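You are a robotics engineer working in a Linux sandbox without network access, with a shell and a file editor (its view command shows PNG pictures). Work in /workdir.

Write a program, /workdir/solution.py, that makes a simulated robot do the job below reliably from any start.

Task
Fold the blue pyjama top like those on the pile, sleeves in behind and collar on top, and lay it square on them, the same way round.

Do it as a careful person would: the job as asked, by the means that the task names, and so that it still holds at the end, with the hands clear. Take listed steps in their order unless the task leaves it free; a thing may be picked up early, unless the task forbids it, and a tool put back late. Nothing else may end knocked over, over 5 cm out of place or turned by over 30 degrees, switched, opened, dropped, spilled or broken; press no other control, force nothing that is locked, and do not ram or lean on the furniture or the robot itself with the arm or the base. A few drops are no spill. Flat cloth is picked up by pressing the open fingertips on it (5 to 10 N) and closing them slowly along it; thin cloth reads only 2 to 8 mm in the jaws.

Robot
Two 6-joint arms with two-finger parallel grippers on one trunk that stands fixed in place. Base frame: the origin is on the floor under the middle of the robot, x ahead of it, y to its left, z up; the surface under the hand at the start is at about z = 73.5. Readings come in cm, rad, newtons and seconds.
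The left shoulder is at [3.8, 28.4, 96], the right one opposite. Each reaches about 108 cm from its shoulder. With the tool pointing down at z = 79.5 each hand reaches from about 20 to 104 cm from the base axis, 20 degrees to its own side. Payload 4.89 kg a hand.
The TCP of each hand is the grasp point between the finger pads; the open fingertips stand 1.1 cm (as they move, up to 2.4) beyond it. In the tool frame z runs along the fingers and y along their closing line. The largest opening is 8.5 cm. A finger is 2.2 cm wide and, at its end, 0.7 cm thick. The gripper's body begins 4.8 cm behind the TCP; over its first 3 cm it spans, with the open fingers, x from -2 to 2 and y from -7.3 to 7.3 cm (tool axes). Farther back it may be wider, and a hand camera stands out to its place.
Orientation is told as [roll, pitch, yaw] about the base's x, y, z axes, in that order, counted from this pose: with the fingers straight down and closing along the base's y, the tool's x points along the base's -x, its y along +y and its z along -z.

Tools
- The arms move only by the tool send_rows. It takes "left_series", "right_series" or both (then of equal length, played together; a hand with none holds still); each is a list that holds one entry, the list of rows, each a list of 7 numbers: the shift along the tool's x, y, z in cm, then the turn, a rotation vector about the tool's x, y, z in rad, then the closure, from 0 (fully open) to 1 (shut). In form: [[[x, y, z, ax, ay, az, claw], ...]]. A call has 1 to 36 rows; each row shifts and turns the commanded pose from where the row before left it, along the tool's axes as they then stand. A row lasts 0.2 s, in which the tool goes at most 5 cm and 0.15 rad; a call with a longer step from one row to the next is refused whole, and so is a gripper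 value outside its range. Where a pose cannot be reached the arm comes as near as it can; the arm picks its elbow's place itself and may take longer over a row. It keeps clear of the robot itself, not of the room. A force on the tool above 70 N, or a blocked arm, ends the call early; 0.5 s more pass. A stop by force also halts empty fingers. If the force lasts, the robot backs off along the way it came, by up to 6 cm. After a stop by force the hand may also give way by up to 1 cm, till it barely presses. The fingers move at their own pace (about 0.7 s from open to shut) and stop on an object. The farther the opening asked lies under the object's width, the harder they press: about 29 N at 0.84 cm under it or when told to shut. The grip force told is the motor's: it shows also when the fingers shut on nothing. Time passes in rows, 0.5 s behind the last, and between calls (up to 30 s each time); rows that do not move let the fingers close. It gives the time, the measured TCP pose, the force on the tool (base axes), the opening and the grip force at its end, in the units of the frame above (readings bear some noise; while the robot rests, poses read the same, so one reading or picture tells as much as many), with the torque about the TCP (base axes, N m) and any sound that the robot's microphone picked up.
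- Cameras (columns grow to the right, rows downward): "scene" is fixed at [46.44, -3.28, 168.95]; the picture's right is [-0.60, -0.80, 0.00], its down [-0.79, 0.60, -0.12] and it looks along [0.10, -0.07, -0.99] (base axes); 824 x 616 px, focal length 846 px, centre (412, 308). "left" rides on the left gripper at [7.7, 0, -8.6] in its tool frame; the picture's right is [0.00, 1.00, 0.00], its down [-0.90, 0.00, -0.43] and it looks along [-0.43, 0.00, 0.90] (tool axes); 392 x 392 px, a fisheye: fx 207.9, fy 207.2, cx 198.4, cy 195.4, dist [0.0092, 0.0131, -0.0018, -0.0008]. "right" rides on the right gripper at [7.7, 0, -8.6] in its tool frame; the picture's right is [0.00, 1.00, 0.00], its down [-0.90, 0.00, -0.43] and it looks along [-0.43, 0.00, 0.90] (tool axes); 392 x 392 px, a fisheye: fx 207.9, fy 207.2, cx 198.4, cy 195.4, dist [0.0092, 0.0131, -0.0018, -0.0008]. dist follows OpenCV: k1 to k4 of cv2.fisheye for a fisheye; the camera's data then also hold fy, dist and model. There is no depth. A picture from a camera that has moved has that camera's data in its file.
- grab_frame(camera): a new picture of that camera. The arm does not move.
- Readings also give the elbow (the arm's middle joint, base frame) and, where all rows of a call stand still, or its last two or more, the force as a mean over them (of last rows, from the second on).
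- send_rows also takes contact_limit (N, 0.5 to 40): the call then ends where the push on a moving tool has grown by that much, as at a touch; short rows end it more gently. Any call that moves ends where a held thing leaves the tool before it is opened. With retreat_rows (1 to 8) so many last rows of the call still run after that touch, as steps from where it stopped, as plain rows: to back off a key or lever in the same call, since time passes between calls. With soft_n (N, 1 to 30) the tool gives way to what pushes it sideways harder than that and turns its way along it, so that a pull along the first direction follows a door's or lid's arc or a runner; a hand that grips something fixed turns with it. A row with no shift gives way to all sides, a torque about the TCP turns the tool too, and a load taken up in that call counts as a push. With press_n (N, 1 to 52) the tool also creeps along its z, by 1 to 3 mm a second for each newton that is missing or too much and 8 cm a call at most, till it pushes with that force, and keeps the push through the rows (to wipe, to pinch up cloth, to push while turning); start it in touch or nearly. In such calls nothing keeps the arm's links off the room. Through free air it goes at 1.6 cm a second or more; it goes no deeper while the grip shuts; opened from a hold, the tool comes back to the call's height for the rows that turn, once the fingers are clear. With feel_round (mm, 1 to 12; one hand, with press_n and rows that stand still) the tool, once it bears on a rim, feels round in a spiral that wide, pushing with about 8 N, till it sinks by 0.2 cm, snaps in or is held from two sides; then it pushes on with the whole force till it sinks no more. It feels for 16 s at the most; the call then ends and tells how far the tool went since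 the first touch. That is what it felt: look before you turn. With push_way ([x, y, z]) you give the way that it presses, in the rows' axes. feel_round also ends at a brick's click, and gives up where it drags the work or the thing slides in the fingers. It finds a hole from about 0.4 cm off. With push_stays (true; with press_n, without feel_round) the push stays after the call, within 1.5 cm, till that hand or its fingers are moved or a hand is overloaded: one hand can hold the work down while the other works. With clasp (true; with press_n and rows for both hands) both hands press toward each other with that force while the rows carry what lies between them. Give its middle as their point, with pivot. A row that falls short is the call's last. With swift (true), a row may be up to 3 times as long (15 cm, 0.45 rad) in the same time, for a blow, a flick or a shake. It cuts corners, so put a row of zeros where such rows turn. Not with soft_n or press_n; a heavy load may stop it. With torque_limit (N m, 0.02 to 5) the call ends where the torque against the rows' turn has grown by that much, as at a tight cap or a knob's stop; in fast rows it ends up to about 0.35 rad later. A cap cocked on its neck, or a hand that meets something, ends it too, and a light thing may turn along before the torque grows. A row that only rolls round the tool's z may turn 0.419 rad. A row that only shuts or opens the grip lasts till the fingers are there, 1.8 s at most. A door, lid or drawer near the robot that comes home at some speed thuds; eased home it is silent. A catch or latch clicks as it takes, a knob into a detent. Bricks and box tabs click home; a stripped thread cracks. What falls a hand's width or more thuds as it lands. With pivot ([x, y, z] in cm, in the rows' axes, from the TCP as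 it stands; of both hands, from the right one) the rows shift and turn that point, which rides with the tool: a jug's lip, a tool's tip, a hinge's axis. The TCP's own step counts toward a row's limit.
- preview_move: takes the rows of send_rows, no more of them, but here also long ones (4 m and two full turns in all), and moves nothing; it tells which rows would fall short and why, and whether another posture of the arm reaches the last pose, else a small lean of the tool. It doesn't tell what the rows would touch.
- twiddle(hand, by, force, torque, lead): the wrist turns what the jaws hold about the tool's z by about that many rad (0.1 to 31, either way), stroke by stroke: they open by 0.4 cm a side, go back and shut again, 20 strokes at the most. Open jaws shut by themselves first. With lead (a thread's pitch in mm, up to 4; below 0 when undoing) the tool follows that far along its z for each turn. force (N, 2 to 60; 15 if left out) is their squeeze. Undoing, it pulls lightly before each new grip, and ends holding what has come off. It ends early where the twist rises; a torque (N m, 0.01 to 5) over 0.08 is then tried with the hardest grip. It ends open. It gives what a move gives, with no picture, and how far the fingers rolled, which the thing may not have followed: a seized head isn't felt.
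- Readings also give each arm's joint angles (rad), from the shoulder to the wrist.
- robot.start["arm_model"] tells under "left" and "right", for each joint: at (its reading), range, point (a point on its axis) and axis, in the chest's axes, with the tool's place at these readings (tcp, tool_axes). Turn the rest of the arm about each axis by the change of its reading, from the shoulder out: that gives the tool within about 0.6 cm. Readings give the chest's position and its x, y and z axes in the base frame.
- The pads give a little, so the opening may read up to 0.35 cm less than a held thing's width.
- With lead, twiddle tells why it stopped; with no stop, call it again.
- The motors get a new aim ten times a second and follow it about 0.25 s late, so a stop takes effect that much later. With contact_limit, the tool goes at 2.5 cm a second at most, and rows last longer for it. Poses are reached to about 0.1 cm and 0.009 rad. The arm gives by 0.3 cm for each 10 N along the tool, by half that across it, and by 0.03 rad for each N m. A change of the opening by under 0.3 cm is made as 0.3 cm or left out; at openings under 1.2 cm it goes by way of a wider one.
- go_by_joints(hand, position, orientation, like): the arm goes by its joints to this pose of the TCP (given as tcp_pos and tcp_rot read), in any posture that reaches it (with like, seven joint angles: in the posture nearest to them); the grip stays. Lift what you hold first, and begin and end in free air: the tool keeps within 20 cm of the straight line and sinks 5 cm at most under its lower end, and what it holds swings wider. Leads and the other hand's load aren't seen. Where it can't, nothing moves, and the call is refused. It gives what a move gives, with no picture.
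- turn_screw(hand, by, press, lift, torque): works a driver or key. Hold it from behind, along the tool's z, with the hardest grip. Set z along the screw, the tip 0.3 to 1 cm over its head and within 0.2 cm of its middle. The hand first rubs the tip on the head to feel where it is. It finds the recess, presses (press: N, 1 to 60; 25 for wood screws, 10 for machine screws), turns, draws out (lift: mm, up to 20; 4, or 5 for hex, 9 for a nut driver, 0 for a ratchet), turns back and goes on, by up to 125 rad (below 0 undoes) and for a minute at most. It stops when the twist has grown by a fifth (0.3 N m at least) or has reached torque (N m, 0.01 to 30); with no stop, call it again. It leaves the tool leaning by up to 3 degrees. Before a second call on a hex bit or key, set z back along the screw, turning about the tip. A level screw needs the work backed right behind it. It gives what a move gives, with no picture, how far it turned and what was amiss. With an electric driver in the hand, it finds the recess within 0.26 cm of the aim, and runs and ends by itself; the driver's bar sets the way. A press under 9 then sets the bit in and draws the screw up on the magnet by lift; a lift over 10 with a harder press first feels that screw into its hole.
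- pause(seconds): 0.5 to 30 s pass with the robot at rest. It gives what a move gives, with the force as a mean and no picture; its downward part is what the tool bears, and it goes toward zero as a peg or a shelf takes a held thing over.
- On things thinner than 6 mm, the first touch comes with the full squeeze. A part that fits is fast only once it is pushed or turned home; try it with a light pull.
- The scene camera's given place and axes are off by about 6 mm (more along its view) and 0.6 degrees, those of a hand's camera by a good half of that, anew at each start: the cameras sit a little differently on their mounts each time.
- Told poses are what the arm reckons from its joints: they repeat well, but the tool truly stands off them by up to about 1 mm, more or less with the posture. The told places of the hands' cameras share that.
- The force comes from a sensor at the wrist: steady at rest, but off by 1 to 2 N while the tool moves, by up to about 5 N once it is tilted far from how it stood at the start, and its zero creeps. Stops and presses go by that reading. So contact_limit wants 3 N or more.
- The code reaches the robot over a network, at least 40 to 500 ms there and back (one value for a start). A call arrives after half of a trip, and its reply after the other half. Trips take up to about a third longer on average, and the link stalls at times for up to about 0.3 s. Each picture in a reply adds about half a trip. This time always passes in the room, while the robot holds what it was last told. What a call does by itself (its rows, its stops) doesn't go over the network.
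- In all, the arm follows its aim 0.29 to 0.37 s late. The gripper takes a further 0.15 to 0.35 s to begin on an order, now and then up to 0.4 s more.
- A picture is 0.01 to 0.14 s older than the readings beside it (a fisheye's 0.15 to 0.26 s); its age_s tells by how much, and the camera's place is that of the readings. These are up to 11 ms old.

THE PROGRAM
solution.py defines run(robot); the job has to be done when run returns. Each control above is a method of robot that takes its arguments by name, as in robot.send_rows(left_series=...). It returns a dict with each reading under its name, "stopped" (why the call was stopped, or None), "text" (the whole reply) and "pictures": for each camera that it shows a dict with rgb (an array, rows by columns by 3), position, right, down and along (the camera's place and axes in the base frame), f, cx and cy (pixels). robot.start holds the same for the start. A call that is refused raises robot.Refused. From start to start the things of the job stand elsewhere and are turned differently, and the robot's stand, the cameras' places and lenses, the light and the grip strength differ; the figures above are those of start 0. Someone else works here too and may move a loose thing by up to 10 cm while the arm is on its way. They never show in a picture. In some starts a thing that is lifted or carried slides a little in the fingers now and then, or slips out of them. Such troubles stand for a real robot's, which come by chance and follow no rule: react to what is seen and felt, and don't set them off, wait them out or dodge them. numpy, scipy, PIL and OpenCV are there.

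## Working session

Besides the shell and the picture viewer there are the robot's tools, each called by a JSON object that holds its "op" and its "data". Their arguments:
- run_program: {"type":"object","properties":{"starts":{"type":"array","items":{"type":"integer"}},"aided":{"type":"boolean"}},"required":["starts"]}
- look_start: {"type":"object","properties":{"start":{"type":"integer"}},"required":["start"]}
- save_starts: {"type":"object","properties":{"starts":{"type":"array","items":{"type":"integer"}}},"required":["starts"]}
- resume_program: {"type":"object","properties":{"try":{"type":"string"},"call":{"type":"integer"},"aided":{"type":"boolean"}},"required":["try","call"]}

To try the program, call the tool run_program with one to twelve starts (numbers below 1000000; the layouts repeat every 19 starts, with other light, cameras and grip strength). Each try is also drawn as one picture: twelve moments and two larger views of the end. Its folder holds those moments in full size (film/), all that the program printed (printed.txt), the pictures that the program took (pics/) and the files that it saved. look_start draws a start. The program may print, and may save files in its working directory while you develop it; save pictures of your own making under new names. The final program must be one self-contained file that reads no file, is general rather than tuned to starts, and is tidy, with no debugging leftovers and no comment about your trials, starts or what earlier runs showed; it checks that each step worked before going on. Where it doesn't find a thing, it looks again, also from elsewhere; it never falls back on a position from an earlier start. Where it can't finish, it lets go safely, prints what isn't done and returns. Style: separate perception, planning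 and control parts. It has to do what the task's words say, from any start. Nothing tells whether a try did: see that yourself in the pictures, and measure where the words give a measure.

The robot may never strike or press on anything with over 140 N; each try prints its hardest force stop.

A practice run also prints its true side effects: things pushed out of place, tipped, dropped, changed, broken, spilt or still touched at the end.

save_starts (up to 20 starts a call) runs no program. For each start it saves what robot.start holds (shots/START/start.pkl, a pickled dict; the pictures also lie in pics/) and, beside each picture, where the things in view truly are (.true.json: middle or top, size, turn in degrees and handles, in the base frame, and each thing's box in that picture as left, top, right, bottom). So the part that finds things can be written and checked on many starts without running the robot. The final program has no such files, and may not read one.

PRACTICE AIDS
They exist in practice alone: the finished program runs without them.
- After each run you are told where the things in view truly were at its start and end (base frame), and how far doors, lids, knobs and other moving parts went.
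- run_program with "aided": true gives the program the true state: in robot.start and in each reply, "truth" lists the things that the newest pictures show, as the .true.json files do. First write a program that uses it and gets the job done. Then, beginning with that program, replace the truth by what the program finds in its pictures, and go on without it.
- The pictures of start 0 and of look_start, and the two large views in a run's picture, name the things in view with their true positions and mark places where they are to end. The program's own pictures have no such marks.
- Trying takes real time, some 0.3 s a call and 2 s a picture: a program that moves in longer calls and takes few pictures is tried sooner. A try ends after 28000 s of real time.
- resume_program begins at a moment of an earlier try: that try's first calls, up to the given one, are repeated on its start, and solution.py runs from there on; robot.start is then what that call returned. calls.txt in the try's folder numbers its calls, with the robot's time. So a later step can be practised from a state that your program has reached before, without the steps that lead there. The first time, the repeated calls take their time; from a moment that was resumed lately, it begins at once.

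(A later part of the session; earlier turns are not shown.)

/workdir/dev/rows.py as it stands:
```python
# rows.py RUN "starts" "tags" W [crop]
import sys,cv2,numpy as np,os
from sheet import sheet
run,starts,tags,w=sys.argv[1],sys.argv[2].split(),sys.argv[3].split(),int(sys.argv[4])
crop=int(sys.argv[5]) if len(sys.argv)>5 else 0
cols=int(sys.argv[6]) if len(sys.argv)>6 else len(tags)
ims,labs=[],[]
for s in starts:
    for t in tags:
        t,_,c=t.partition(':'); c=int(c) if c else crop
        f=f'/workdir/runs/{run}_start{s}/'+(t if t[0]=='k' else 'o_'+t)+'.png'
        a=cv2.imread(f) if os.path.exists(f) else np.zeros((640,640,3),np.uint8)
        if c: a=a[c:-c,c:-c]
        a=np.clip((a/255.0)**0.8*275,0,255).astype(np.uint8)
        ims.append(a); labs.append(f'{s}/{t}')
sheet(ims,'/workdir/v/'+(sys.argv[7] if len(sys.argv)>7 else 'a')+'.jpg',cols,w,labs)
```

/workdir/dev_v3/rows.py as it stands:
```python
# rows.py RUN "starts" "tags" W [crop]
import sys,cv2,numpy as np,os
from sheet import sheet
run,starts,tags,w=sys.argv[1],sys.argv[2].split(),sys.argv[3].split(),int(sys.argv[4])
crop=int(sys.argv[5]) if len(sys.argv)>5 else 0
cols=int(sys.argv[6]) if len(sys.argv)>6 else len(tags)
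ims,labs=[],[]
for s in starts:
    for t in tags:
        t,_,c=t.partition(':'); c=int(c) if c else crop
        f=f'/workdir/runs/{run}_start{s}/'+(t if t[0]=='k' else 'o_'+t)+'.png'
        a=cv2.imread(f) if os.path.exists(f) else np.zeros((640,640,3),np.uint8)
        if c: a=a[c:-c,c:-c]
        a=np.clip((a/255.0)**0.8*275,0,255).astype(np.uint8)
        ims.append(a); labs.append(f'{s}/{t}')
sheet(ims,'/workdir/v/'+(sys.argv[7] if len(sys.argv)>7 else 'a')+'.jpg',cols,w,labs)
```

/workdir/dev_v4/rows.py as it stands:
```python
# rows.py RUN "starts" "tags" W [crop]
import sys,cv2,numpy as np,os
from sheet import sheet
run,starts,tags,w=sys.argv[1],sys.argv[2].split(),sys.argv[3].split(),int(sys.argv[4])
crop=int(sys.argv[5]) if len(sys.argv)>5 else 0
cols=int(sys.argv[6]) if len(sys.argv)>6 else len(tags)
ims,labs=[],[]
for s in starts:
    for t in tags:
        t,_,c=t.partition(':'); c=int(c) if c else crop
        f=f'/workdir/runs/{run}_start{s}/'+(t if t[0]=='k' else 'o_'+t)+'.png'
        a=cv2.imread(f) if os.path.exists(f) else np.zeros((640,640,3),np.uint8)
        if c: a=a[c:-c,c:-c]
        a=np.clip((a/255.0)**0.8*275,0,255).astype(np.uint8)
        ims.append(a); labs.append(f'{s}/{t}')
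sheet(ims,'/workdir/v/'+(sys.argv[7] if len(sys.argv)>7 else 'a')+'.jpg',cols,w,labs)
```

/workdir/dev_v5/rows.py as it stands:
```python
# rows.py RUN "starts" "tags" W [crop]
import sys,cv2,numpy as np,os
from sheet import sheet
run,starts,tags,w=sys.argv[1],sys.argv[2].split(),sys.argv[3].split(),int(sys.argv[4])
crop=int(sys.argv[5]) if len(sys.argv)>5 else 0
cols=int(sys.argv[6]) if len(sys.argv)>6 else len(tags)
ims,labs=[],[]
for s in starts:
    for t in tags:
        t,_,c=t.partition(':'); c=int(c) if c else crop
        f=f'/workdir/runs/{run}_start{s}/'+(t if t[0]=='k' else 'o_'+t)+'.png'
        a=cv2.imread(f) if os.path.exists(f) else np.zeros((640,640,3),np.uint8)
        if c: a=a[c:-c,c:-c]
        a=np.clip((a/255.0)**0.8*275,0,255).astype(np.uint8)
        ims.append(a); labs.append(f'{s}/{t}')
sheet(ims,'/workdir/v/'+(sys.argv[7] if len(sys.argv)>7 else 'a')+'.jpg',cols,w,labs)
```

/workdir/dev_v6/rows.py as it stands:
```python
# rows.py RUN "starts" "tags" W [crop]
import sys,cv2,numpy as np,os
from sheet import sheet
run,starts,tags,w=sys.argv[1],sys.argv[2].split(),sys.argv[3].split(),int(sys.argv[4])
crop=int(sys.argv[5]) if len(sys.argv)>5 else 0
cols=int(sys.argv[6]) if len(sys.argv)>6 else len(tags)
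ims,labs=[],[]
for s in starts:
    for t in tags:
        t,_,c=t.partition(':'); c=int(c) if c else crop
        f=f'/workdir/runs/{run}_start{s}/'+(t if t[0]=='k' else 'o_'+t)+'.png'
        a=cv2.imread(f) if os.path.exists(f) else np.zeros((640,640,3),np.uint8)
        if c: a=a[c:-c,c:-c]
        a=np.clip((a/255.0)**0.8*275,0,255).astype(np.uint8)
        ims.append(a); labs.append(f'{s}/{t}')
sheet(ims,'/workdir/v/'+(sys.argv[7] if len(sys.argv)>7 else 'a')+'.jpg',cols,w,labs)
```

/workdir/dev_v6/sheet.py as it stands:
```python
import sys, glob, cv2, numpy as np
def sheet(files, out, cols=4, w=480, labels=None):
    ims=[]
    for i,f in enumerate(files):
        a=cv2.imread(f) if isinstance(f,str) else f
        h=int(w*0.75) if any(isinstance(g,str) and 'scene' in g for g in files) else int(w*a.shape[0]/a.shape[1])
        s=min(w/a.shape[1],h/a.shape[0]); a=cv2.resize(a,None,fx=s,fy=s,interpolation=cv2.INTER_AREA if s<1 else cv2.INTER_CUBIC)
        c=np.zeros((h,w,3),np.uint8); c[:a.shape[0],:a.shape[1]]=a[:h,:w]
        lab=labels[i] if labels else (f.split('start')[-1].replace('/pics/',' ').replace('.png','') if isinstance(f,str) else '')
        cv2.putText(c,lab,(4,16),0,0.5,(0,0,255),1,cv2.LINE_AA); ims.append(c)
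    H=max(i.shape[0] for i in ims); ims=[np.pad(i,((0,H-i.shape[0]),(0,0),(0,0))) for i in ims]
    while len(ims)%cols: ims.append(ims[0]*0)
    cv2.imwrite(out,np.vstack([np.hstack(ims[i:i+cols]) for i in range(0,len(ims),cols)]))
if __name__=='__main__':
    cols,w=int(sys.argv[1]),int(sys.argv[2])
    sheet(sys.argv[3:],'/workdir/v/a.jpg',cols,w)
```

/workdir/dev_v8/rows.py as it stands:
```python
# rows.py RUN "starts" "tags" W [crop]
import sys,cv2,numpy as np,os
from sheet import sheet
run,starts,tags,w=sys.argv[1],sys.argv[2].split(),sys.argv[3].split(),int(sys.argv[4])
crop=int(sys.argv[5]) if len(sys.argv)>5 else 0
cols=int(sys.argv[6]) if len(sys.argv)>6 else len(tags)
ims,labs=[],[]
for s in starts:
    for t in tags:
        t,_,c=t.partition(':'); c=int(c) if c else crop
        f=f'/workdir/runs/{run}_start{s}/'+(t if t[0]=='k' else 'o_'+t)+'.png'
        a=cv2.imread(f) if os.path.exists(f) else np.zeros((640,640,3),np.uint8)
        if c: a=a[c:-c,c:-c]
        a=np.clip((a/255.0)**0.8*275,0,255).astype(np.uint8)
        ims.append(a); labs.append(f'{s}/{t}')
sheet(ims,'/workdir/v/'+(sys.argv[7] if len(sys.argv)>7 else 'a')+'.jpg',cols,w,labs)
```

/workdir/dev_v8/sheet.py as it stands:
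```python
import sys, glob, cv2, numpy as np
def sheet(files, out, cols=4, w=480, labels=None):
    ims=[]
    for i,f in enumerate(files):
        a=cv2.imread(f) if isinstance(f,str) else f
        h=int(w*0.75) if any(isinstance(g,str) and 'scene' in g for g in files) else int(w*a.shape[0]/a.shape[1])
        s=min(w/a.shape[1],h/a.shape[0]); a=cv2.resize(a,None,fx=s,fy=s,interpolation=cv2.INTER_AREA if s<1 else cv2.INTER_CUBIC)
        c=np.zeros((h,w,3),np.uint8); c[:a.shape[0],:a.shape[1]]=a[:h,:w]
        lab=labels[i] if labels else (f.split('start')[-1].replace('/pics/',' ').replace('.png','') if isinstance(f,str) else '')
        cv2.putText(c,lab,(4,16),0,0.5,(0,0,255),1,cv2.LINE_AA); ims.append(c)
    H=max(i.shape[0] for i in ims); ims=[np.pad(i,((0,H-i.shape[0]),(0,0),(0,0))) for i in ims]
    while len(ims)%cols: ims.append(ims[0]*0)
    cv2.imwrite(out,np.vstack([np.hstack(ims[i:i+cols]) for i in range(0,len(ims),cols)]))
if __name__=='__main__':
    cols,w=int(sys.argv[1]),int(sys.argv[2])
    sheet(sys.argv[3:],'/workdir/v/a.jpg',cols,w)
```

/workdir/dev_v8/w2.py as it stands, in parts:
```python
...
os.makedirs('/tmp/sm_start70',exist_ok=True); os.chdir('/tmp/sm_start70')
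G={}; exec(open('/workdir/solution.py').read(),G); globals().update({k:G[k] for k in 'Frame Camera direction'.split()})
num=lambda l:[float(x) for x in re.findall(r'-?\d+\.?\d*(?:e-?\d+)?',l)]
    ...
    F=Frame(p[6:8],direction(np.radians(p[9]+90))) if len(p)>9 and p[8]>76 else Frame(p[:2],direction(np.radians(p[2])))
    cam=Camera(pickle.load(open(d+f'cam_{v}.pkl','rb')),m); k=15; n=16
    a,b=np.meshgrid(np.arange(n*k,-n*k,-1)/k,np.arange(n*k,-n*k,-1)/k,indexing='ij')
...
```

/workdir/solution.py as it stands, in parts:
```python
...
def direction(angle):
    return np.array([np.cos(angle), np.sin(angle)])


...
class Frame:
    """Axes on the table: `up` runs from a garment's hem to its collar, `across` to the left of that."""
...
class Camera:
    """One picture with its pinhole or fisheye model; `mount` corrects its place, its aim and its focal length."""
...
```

```bash
cd /workdir/dev; python3 - <<'EOF'
import re
s=open('w2.py').read()
s=s.replace("G={}; exec(open('/workdir/solution.py').read(),G)","TR={0:(72.1,-53.5,-80),1:(45.9,-68.9,-99),2:(49.4,-60.1,-67),3:(50.8,-61,-88),4:(46.7,-79.8,-60),5:(53.1,-62,-87),6:(39.9,-67,-88),7:(53.9,-78.8,-84),8:(54.3,-74.3,-122),9:(56.1,-63.2,-108),10:(41.4,-53.8,-117),11:(63.2,-69.3,-89),12:(56.6,-54.4,-74),15:(65.5,-72.1,-105),16:(53.2,-64.1,-104),17:(55.1,-51.1,-92)}\nG={}; exec(open('/workdir/solution.py').read(),G)")
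s=s.replace("    cam=Camera(","    if int(s)%19 in TR: t=TR[int(s)%19]; F=Frame(t[:2],direction(np.radians(t[2]+90)))\n    cam=Camera(")
open('w2.py','w').write(s)
EOF
python3 w2.py 025 "150 151 152 153 154 155 156 157 158 159 160 161" last; grep -h "folded pyjama\|^PILE" ../runs/02[0-4]_start*/log.txt | grep -E "\[(69|70|49|50|41|42)\.[0-9]+, -(93|94|64|65|54|55)" | cut -c1-160 | sort | uniq | head -20
```

```text
PILE [ 41.54 -55.11] 20.7 22.7 x 18.8 top 77.9 [([41.6, -55.1, 76.6], -69.0), ([41.3, -54.7, 74.5], -72.0)]
PILE [ 41.55 -54.88] 20.6 22.8 x 18.9 top 78.0 [([41.6, -55.1, 76.6], -69.0), ([41.3, -54.7, 74.5], -72.0)]
PILE [ 41.56 -54.9 ] 20.6 22.8 x 18.8 top 78.0 [([41.6, -55.1, 76.6], -69.0), ([41.3, -54.7, 74.5], -72.0)]
PILE [ 41.56 -55.13] 20.5 22.7 x 18.8 top 77.9 [([41.6, -55.1, 76.6], -69.0), ([41.3, -54.7, 74.5], -72.0)]
PILE [ 41.73 -55.02] 20.4 22.6 x 18.7 top 77.9 [([41.6, -55.1, 76.6], -69.0), ([41.3, -54.7, 74.5], -72.0)]
PILE [ 41.73 -55.03] 20.4 22.3 x 18.4 top 78.0 [([41.6, -55.1, 76.6], -69.0), ([41.3, -54.7, 74.5], -72.0)]
PILE [ 41.74 -55.07] 20.4 22.7 x 18.7 top 77.9 [([41.6, -55.1, 76.6], -69.0), ([41.3, -54.7, 74.5], -72.0)]
PILE [ 50.53 -65.28] -3.8 22.5 x 18.7 top 78.0 [([50.5, -65.3, 76.6], -94.0), ([50.4, -65.3, 74.5], -96.0)]
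PILE [ 50.55 -65.25] -3.6 22.4 x 18.6 top 78.0 [([50.5, -65.3, 76.6], -94.0), ([50.4, -65.3, 74.5], -96.0)]
PILE [ 69.84 -93.69] 7.3 23.1 x 18.9 top 77.9 [([70.1, -93.9, 76.6], -82.0), ([70.1, -93.1, 74.5], -85.0)]
PILE [ 69.85 -93.75] 7.1 22.7 x 18.9 top 78.0 [([70.1, -93.9, 76.6], -82.0), ([70.1, -93.1, 74.5], -85.0)]
PILE [ 69.85 -93.78] 6.9 22.7 x 18.7 top 77.9 [([70.1, -93.9, 76.6], -82.0), ([70.1, -93.1, 74.5], -85.0)]
PILE [ 69.86 -93.78] 7.1 22.7 x 18.7 top 77.9 [([70.1, -93.9, 76.6], -82.0), ([70.1, -93.1, 74.5], -85.0)]
PILE [ 69.88 -93.66] 7.3 23.0 x 18.9 top 77.9 [([70.1, -93.9, 76.6], -82.0), ([70.1, -93.1, 74.5], -85.0)]
PILE [ 69.89 -93.66] 7.4 22.9 x 18.9 top 78.0 [([70.1, -93.9, 76.6], -82.0), ([70.1, -93.1, 74.5], -85.0)]
PILE [ 69.89 -93.67] 7.5 23.0 x 18.9 top 78.0 [([70.1, -93.9, 76.6], -82.0), ([70.1, -93.1, 74.5], -85.0)]
PILE [ 69.93 -93.76] 7.2 22.9 x 18.9 top 78.0 [([70.1, -93.9, 76.6], -82.0), ([70.1, -93.1, 74.5], -85.0)]
PILE [ 69.96 -93.68] 7.0 22.9 x 18.9 top 78.1 [([70.1, -93.9, 76.6], -82.0), ([70.1, -93.1, 74.5], -85.0)]
PILE [ 69.98 -93.68] 6.9 22.9 x 18.9 top 78.1 [([70.1, -93.9, 76.6], -82.0), ([70.1, -93.1, 74.5], -85.0)]
```

View /workdir/v/a.jpg

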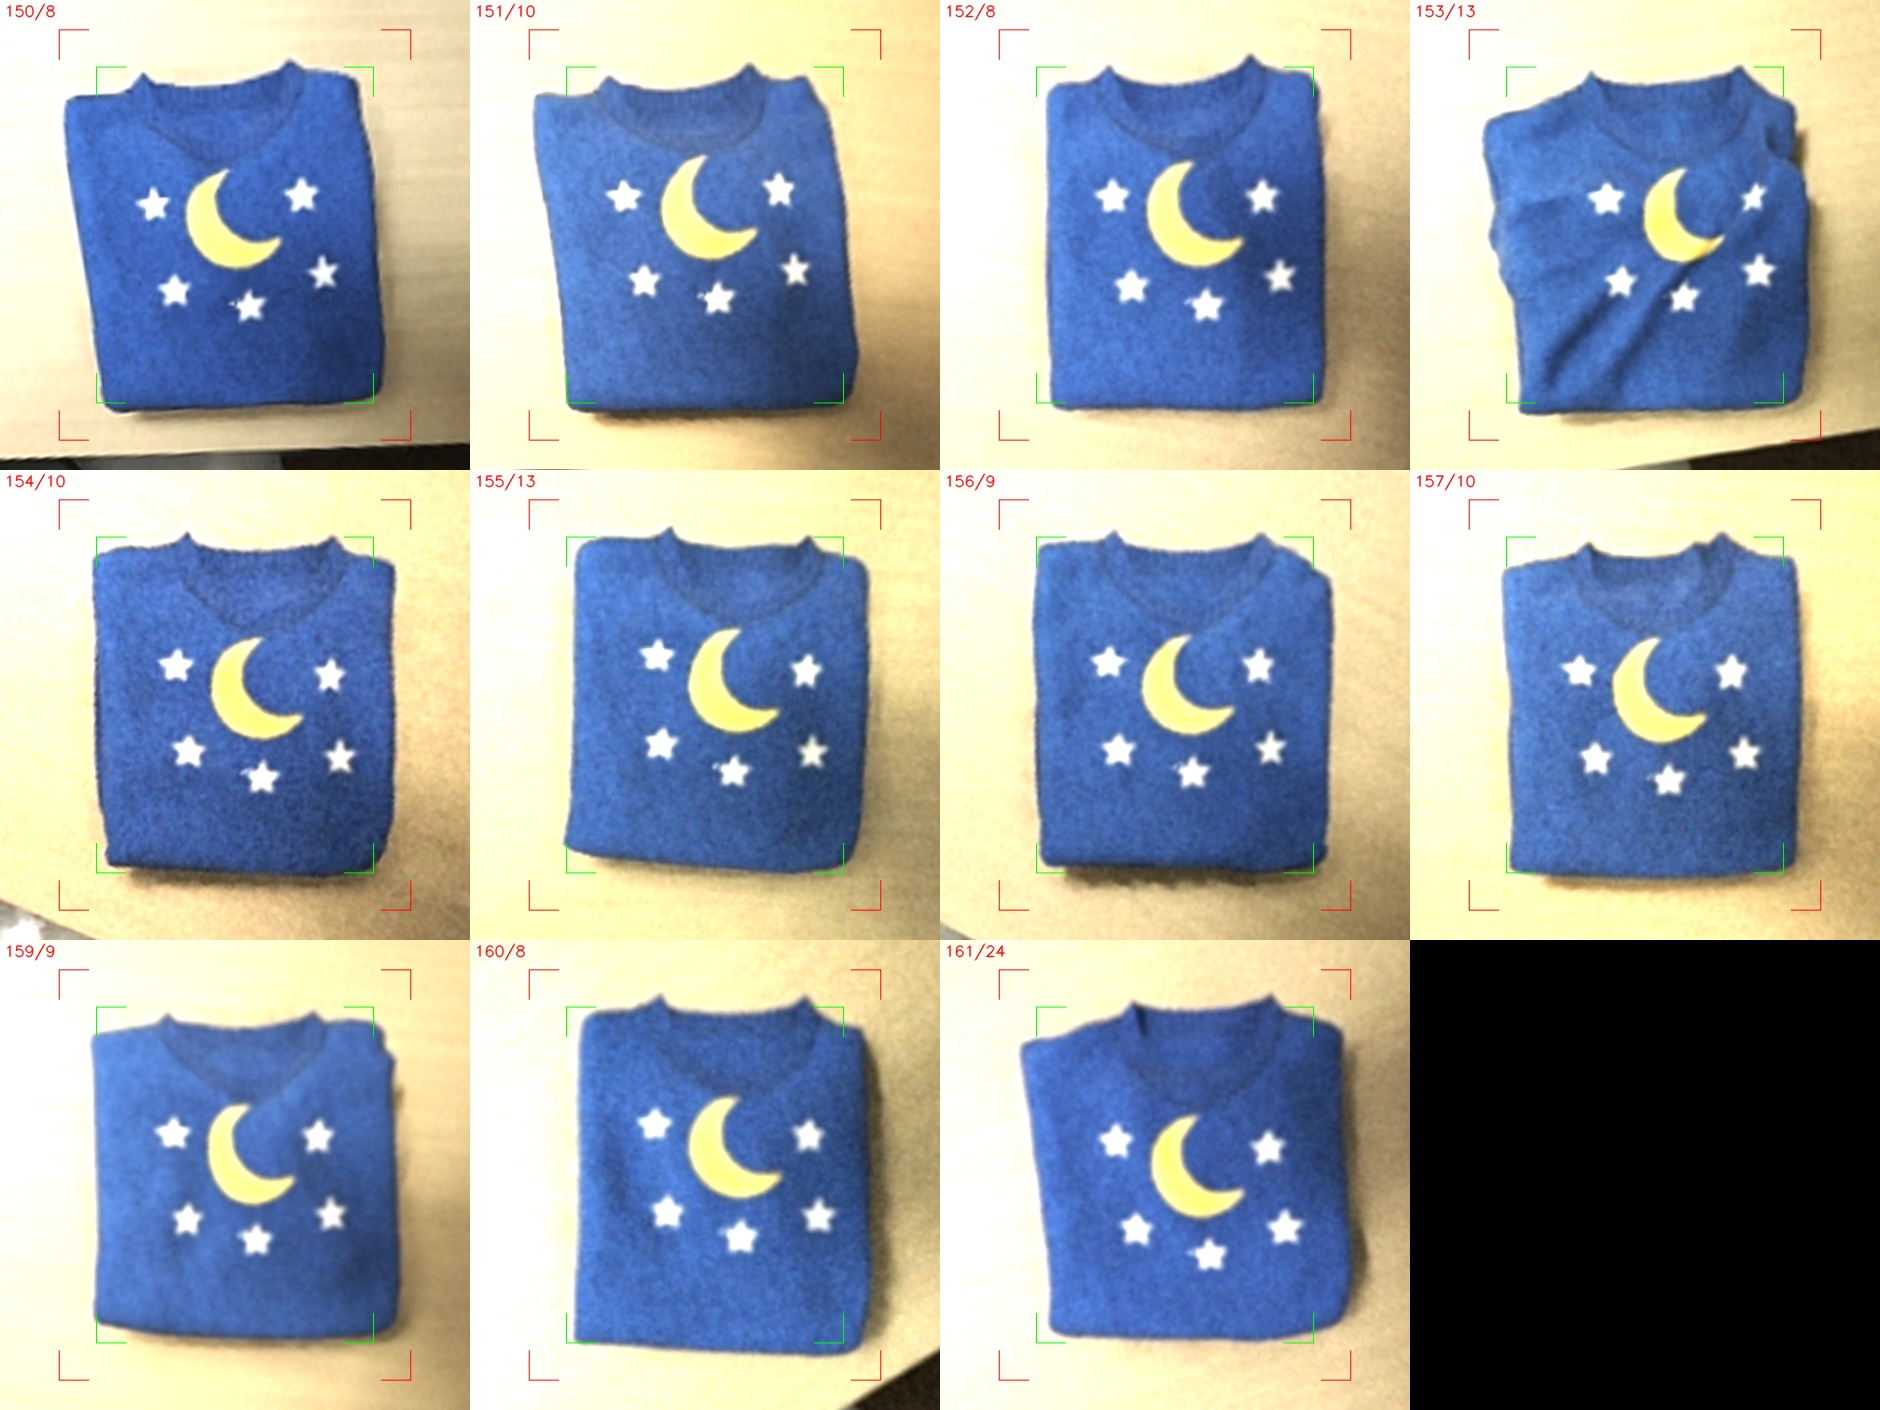

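```bash
cd /workdir/dev; grep -n "VIEW\|PACKET" ../runs/025_start158/log.txt | cut -c1-60 | tr '\n' ';'; echo; grep -n "VIEW\|PACKET" ../runs/025_start161/log.txt | cut -c1-40| tr '\n' ';'; python3 rows.py 025 "158" "10 11 12 13 14 15 16 17 18 19 20 21 22 23 24 25 26 27 28 29" 376 30 5
```

```text
13:VIEW 1 area 277 [38.55 -4.35] [];35:VIEW 2 area 903 [ 47.51 -26.88] [];48:VIEW 3 area 1377 [ 44.44 -29.89] [];61:VIEW 4 area 1408 [ 44.05 -19.72] [];74:VIEW 5 area 1404 [ 44.81 -29.2 ] [];87:VIEW 6 area 1416 [ 44.55 -18.79] [];100:VIEW 7 area 1414 [ 45.21 -29.31] [];113:VIEW 8 area 1425 [ 44.45 -19.16] [];126:VIEW 9 area 1089 [ 44.34 -14.76] [];139:VIEW 10 area 777 [ 43.85 -19.48] [];154:VIEW 11 area 421 [ 39.39 -20.51] [];155:PACKET [ 50.41 -19.33] -3.05 L 22.5 w 19.4 marks [10.43 ;158:VIEW 12 area 440 [ 39.44 -20.56] [];179:VIEW 13 area 717 [ 46.7  -25.75] [];196:VIEW 14 area 648 [ 52.36 -32.42] [];215:VIEW 15 area 976 [ 48.11 -30.29] [];232:VIEW 16 area 952 [ 48.51 -28.49] [];249:VIEW 17 area 651 [ 52.68 -32.35] [];266:VIEW 18 area 570 [ 54.01 -28.97] [];285:VIEW 19 area 701 [ 50.33 -27.11] [];302:VIEW 20 area 990 [ 48.87 -32.52] [];319:VIEW 21 area 923 [ 48.23 -28.57] [];332:VIEW 22 area 1262 [ 42.7  -30.21] [];346:VIEW 23 area 1223 [ 50.77 -24.17] [];359:VIEW 24 area 1182 [ 41.31 -29.26] [];378:VIEW 25 area 789 [ 50.87 -33.31] [];395:VIEW 26 area 754 [ 50.75 -27.7 ] [];413:VIEW 27 area 974 [ 46.47 -30.02] [];426:VIEW 28 area 1287 [ 42.66 -29.48] [];440:VIEW 29 area 1139 [ 50.31 -25.27] [];
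13:VIEW 1 area 272 [48.55 -7.87] [];35:VIEW 2 area 868 [ 54.07 -26.96] [];48:VIEW 3 area 1345 [ 49.11 -29.69] [];61:VIEW 4 area 1394 [ 48.97 -23.15] [];74:VIEW 5 area 1105 [ 48.41 -19.44] [];87:VIEW 6 area 789 [ 48.39 -24.45] [];102:VIEW 7 area 397 [ 38.74 -24.89] [];103:PACKET [ 49.   -25.98] 3.07 L 23.2 w;106:VIEW 8 area 413 [ 38.82 -24.93] [];127:VIEW 9 area 628 [ 56.22 -34.13] [];146:VIEW 10 area 517 [ 61.23 -30.8 ] [];163:VIEW 11 area 859 [ 53.75 -29.18] [];180:VIEW 12 area 571 [ 58.71 -27.06] [];197:VIEW 13 area 1042 [ 50.73 -31.09] [];214:VIEW 14 area 918 [ 53.22 -31.98] [];227:VIEW 15 area 1275 [ 48.66 -29.98] [];241:VIEW 16 area 1337 [49.12 -6.42] [];256:VIEW 17 area 1210 [ 48.95 -31.66] [];269:VIEW 18 area 1332 [ 47.99 -24.59] [];282:VIEW 19 area 1348 [ 49.86 -28.88] [];295:VIEW 20 area 1359 [ 50.37 -21.84] [];308:VIEW 21 area 1090 [ 49.94 -18.5 ] [];321:VIEW 22 area 774 [ 50.07 -23.26] [];336:VIEW 23 area 418 [ 38.79 -24.89] [];337:PACKET [ 49.54 -24.6 ] -3.10 L 22.3 ;353:VIEW 24 area 460 [ 55.85 -64.33] [];
```

View /workdir/v/a.jpg

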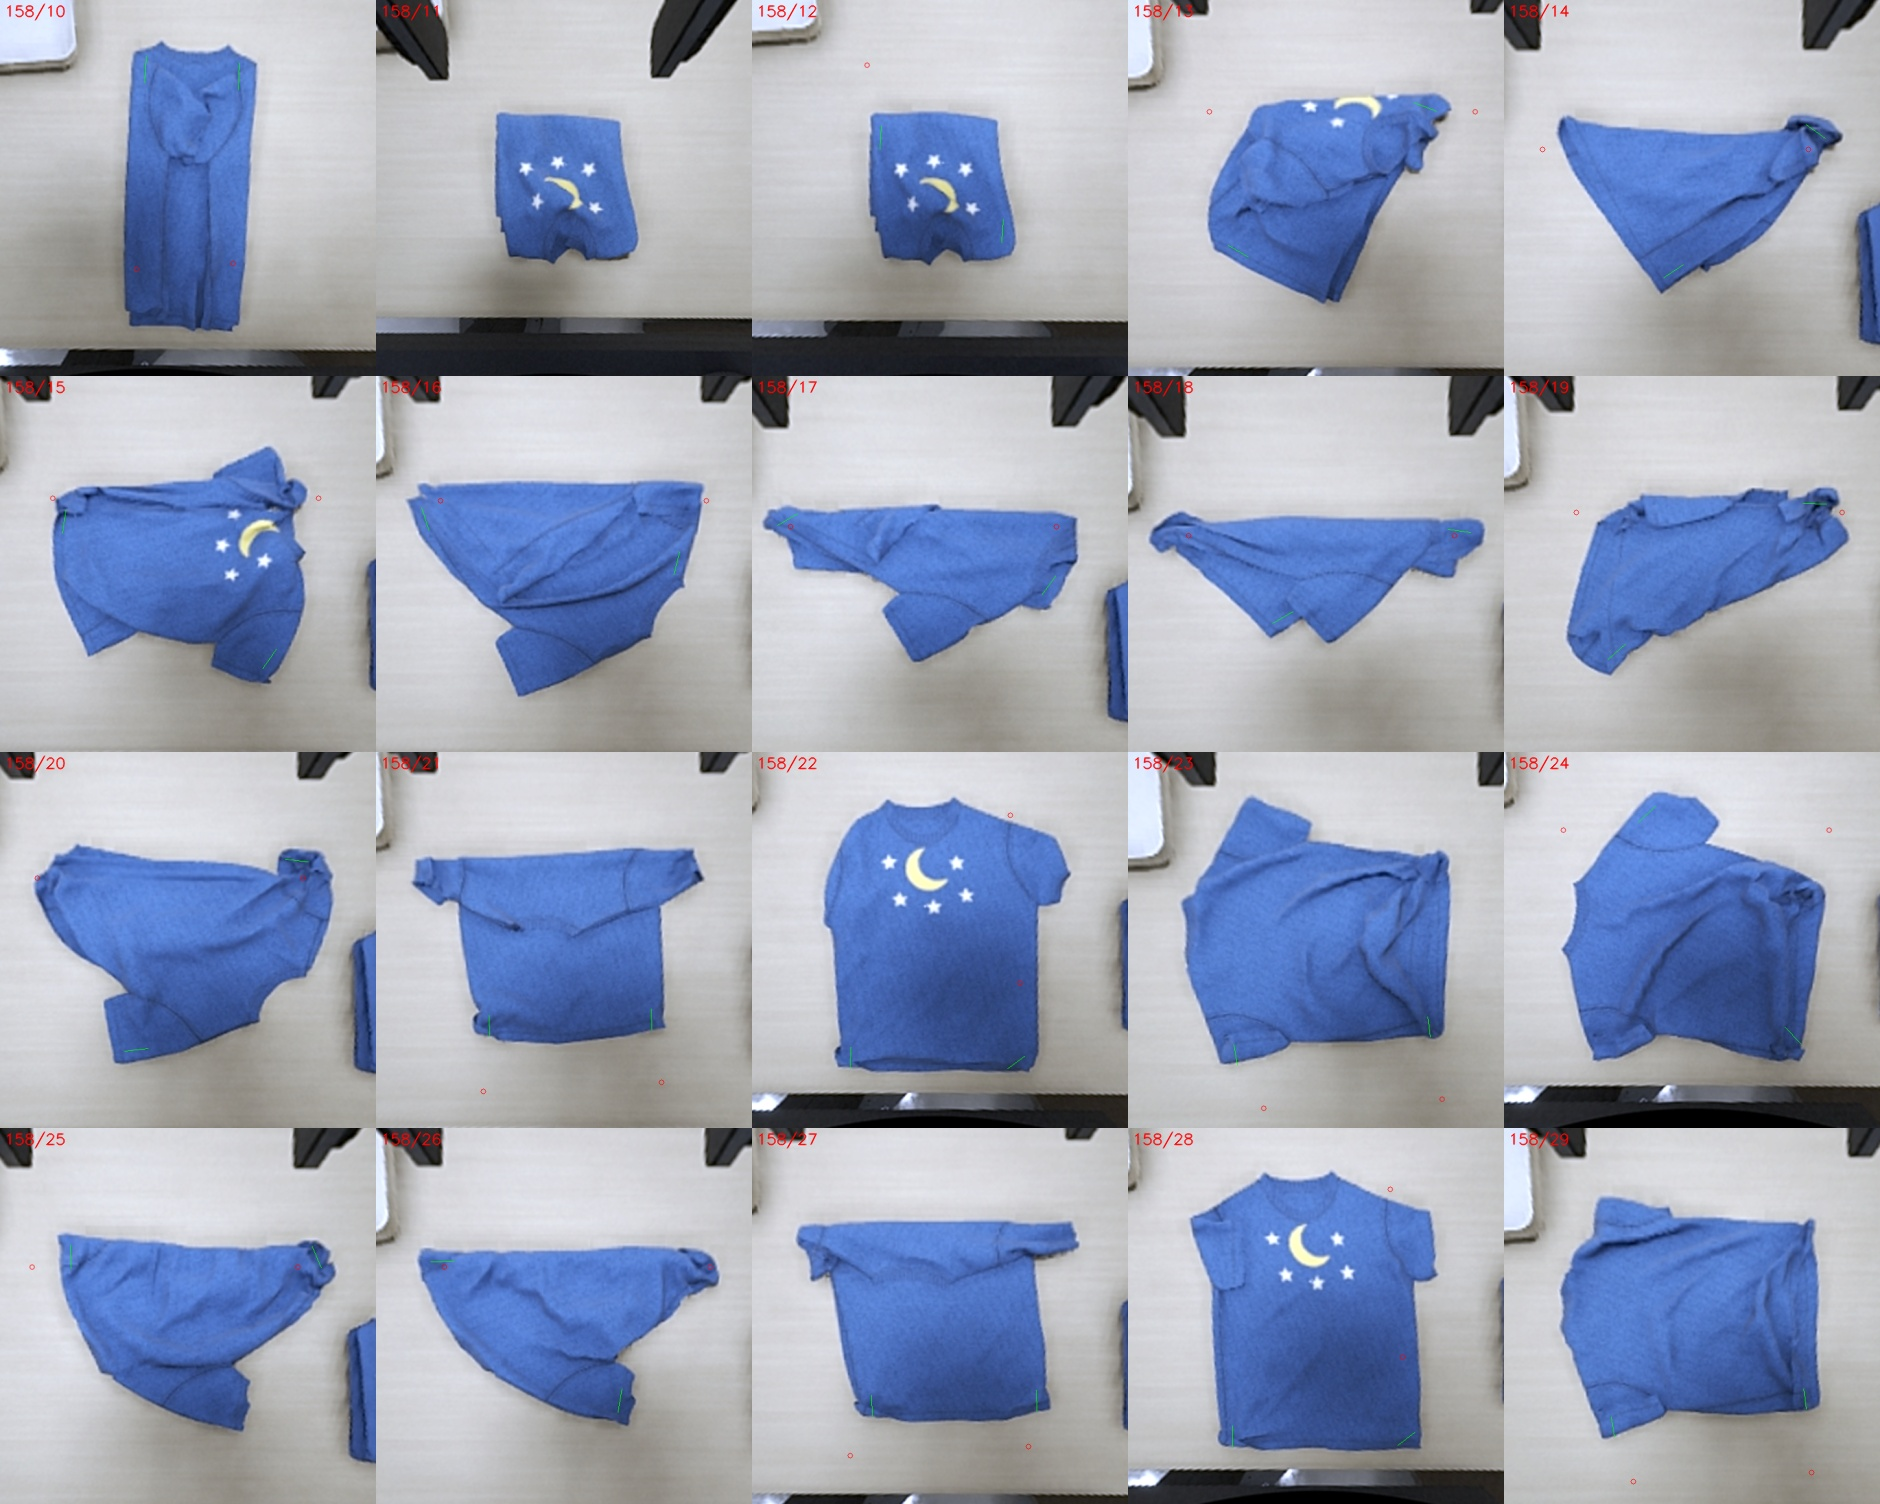

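```bash
cd /workdir/dev; python3 rows.py 025 "161" "6 7 9 10 11 12 13 14 15 16 17 18 20 22 23" 376 30 5 a;  python3 rows.py 025 "153" "2 3 4 5 6 7 8 9 10 11:150 12:150 13:150" 470 50 4 b; sed -n 139,157p ../runs/025_start158/log.txt | cut -c1-200; sed -n 87,104p ../runs/025_start161/log.txt | cut -c1-200
```

```text
VIEW 10 area 777 [ 43.85 -19.48] []
SIDE 1 [8.83 9.17 9.31 9.45 9.38 9.52 9.46 9.4  9.34 9.27]
STRIP [ 22.53 -18.53] -0.04 L 43.1 w 18.4
INSET 0.0 drawn 8.9
PLAN twists 1 cost 0.88
  mv t=238.0 w=51 n=18  | l [ 62.12 -12.99  83.37  -1.61   0.09  -0.  ] g4.1 F[0.0, 0.0, 0.0] | r [ 61.11 -27.4   83.37   1.53   0.09  -0.  ] g4.1 F[0.0, 0.0, 0.0] 
  mv t=239.3 w=51 n=3 {'contact_limit': 10.0} | l [ 62.12 -12.99  76.37  -1.61   0.09  -0.  ] g4.1 F[0.0, 0.0, 0.0] | r [ 61.11 -27.4   76.37   1.53   0.09  -0.  ] g4.1 F[0.0, 0.0, 0.0] 
  mv t=240.6 w=51 n=3 {'press_n': 7.0} | l [ 62.12 -12.99  76.37  -1.61   0.09  -0.  ] g4.1 F[0.0, 0.0, 0.0] | r [ 61.11 -27.4   76.37   1.53   0.09  -0.  ] g4.1 F[0.0, 0.0, 0.0] 
  mv t=241.9 w=51 n=3 {'press_n': 7.0} | l [ 62.12 -12.99  76.37  -1.61   0.09  -0.  ] g4.1 F[0.0, 0.0, 0.0] | r [ 61.11 -27.4   76.37   1.53   0.09  -0.  ] g4.1 F[0.0, 0.0, 0.0] 
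  mv t=243.2 w=51 n=3 {'press_n': 7.0} | l [ 62.12 -12.99  76.37  -1.61   0.09  -0.  ] g4.1 F[0.0, 0.0, 0.0] | r [ 61.11 -27.4   76.37   1.53   0.09  -0.  ] g4.1 F[0.0, 0.0, 0.0] 
  mv t=244.3 w=51 n=2 {'press_n': 7.0} | l [ 60.07 -12.9   76.37  -1.61   0.09  -0.  ] g0.4 F[0.0, 0.0, 0.0] | r [ 59.06 -27.31  76.37   1.53   0.09  -0.  ] g0.4 F[0.0, 0.0, 0.0] 
  mv t=249.0 w=51 n=20  | l [ 31.13 -11.57  77.72  -1.61  -0.7    0.03] g0.4 F[0.0, 0.0, 0.0] | r [ 32.01 -26.46  77.85   1.53  -0.18   0.18] g0.4 F[0.0, 0.0, 0.0] 
  mv t=250.1 w=51 n=2  | l [ 30.53 -11.55  77.72  -1.61  -0.7    0.03] g1.8 F[0.0, 0.0, 0.0] | r [ 32.01 -26.46  77.85   1.53  -0.18   0.18] g1.8 F[0.0, 0.0, 0.0] 
  mv t=251.4 w=51 n=3  | l [ 27.28 -11.41  80.39  -1.61  -0.7    0.03] g1.8 F[0.0, 0.0, 0.0] | r [ 32.01 -26.46  81.35   1.53  -0.18   0.18] g1.8 F[0.0, 0.0, 0.0] 
  mv t=255.9 w=51 n=19  | l [ 38.   40.  113.5  -0.    0.    0. ] g8.5 F[0.0, 0.0, 0.0] | r [ 38.12 -19.04 103.5   -0.     0.    -0.  ] g8.5 F[0.0, 0.0, 0.0] 
VIEW 11 area 421 [ 39.39 -20.51] []
PACKET [ 50.41 -19.33] -3.05 L 22.5 w 19.4 marks [10.43  0.1 ] ['its front is not all on top']
Starting over: its front is not all on top.
  mv t=258.0 w=51 n=7  | l [ 38.   40.  113.5   0.    0.    0. ] g8.5 F[0.0, 0.0, 0.0] | r [ 44.19 -20.51 113.5    0.     0.    -0.  ] g8.5 F[0.0, 0.0, 0.0] 
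VIEW 6 area 789 [ 48.39 -24.45] []
SIDE 1 [8.7  8.57 8.63 8.7  8.96 9.23 9.1  9.16 9.43 9.3 ]
STRIP [ 27.24 -25.16] 0.03 L 42.8 w 19.0
INSET 0.0 drawn 4.4
PLAN twists 1 cost 1.34
  mv t=151.6 w=41 n=19  | l [ 65.49 -16.5   83.37  -1.54   0.09   0.  ] g4.1 F[0.0, 0.0, 0.0] | r [ 65.74 -31.51  83.37   1.6    0.09   0.  ] g4.1 F[0.0, 0.0, 0.0] 
  mv t=152.9 w=41 n=3 {'contact_limit': 10.0} | l [ 65.49 -16.5   76.37  -1.54   0.09   0.  ] g4.1 F[0.0, 0.0, 0.0] | r [ 65.74 -31.51  76.37   1.6    0.09   0.  ] g4.1 F[0.0, 0.0, 0.0] 
  mv t=154.2 w=41 n=3 {'press_n': 7.0} | l [ 65.49 -16.5   76.37  -1.54   0.09   0.  ] g4.1 F[0.0, 0.0, 0.0] | r [ 65.74 -31.51  76.37   1.6    0.09   0.  ] g4.1 F[0.0, 0.0, 0.0] 
  mv t=155.5 w=41 n=3 {'press_n': 7.0} | l [ 65.49 -16.5   76.37  -1.54   0.09   0.  ] g4.1 F[0.0, 0.0, 0.0] | r [ 65.74 -31.51  76.37   1.6    0.09   0.  ] g4.1 F[0.0, 0.0, 0.0] 
  mv t=156.8 w=41 n=3 {'press_n': 7.0} | l [ 65.49 -16.5   76.37  -1.54   0.09   0.  ] g4.1 F[0.0, 0.0, 0.0] | r [ 65.74 -31.51  76.37   1.6    0.09   0.  ] g4.1 F[0.0, 0.0, 0.0] 
  mv t=157.9 w=41 n=2 {'press_n': 7.0} | l [ 63.44 -16.56  76.37  -1.54   0.09   0.  ] g0.4 F[0.0, 0.0, 0.0] | r [ 63.69 -31.58  76.37   1.6    0.09   0.  ] g0.4 F[0.0, 0.0, 0.0] 
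  mv t=162.4 w=41 n=19  | l [ 31.49 -16.82  77.84  -1.54  -0.43   0.25] g0.4 F[0.0, 0.0, 0.0] | r [ 33.17 -32.6   77.85   1.6   -0.     0.25] g0.4 F[0.0, 0.0, 0.0] 
  mv t=163.5 w=41 n=2  | l [ 30.91 -16.68  77.84  -1.54  -0.43   0.25] g1.8 F[0.0, 0.0, 0.0] | r [ 32.58 -32.47  77.85   1.6   -0.     0.25] g1.8 F[0.0, 0.0, 0.0] 
  mv t=164.8 w=41 n=3  | l [ 28.48 -15.62  80.91  -1.54  -0.43   0.25] g1.8 F[0.0, 0.0, 0.0] | r [ 31.61 -31.39  81.24   1.6   -0.     0.25] g1.8 F[0.0, 0.0, 0.0] 
  mv t=169.1 w=41 n=18  | l [ 38.   40.  113.5  -0.    0.   -0. ] g8.5 F[0.0, 0.0, 0.0] | r [ 42.84 -24.8  103.5   -0.    -0.     0.  ] g8.5 F[0.0, 0.0, 0.0] 
VIEW 7 area 397 [ 38.74 -24.89] []
PACKET [ 49.   -25.98] 3.07 L 23.2 w 19.2 marks [10.05 -0.62] ['its front is not all on top']
Starting over: its front is not all on top.
```

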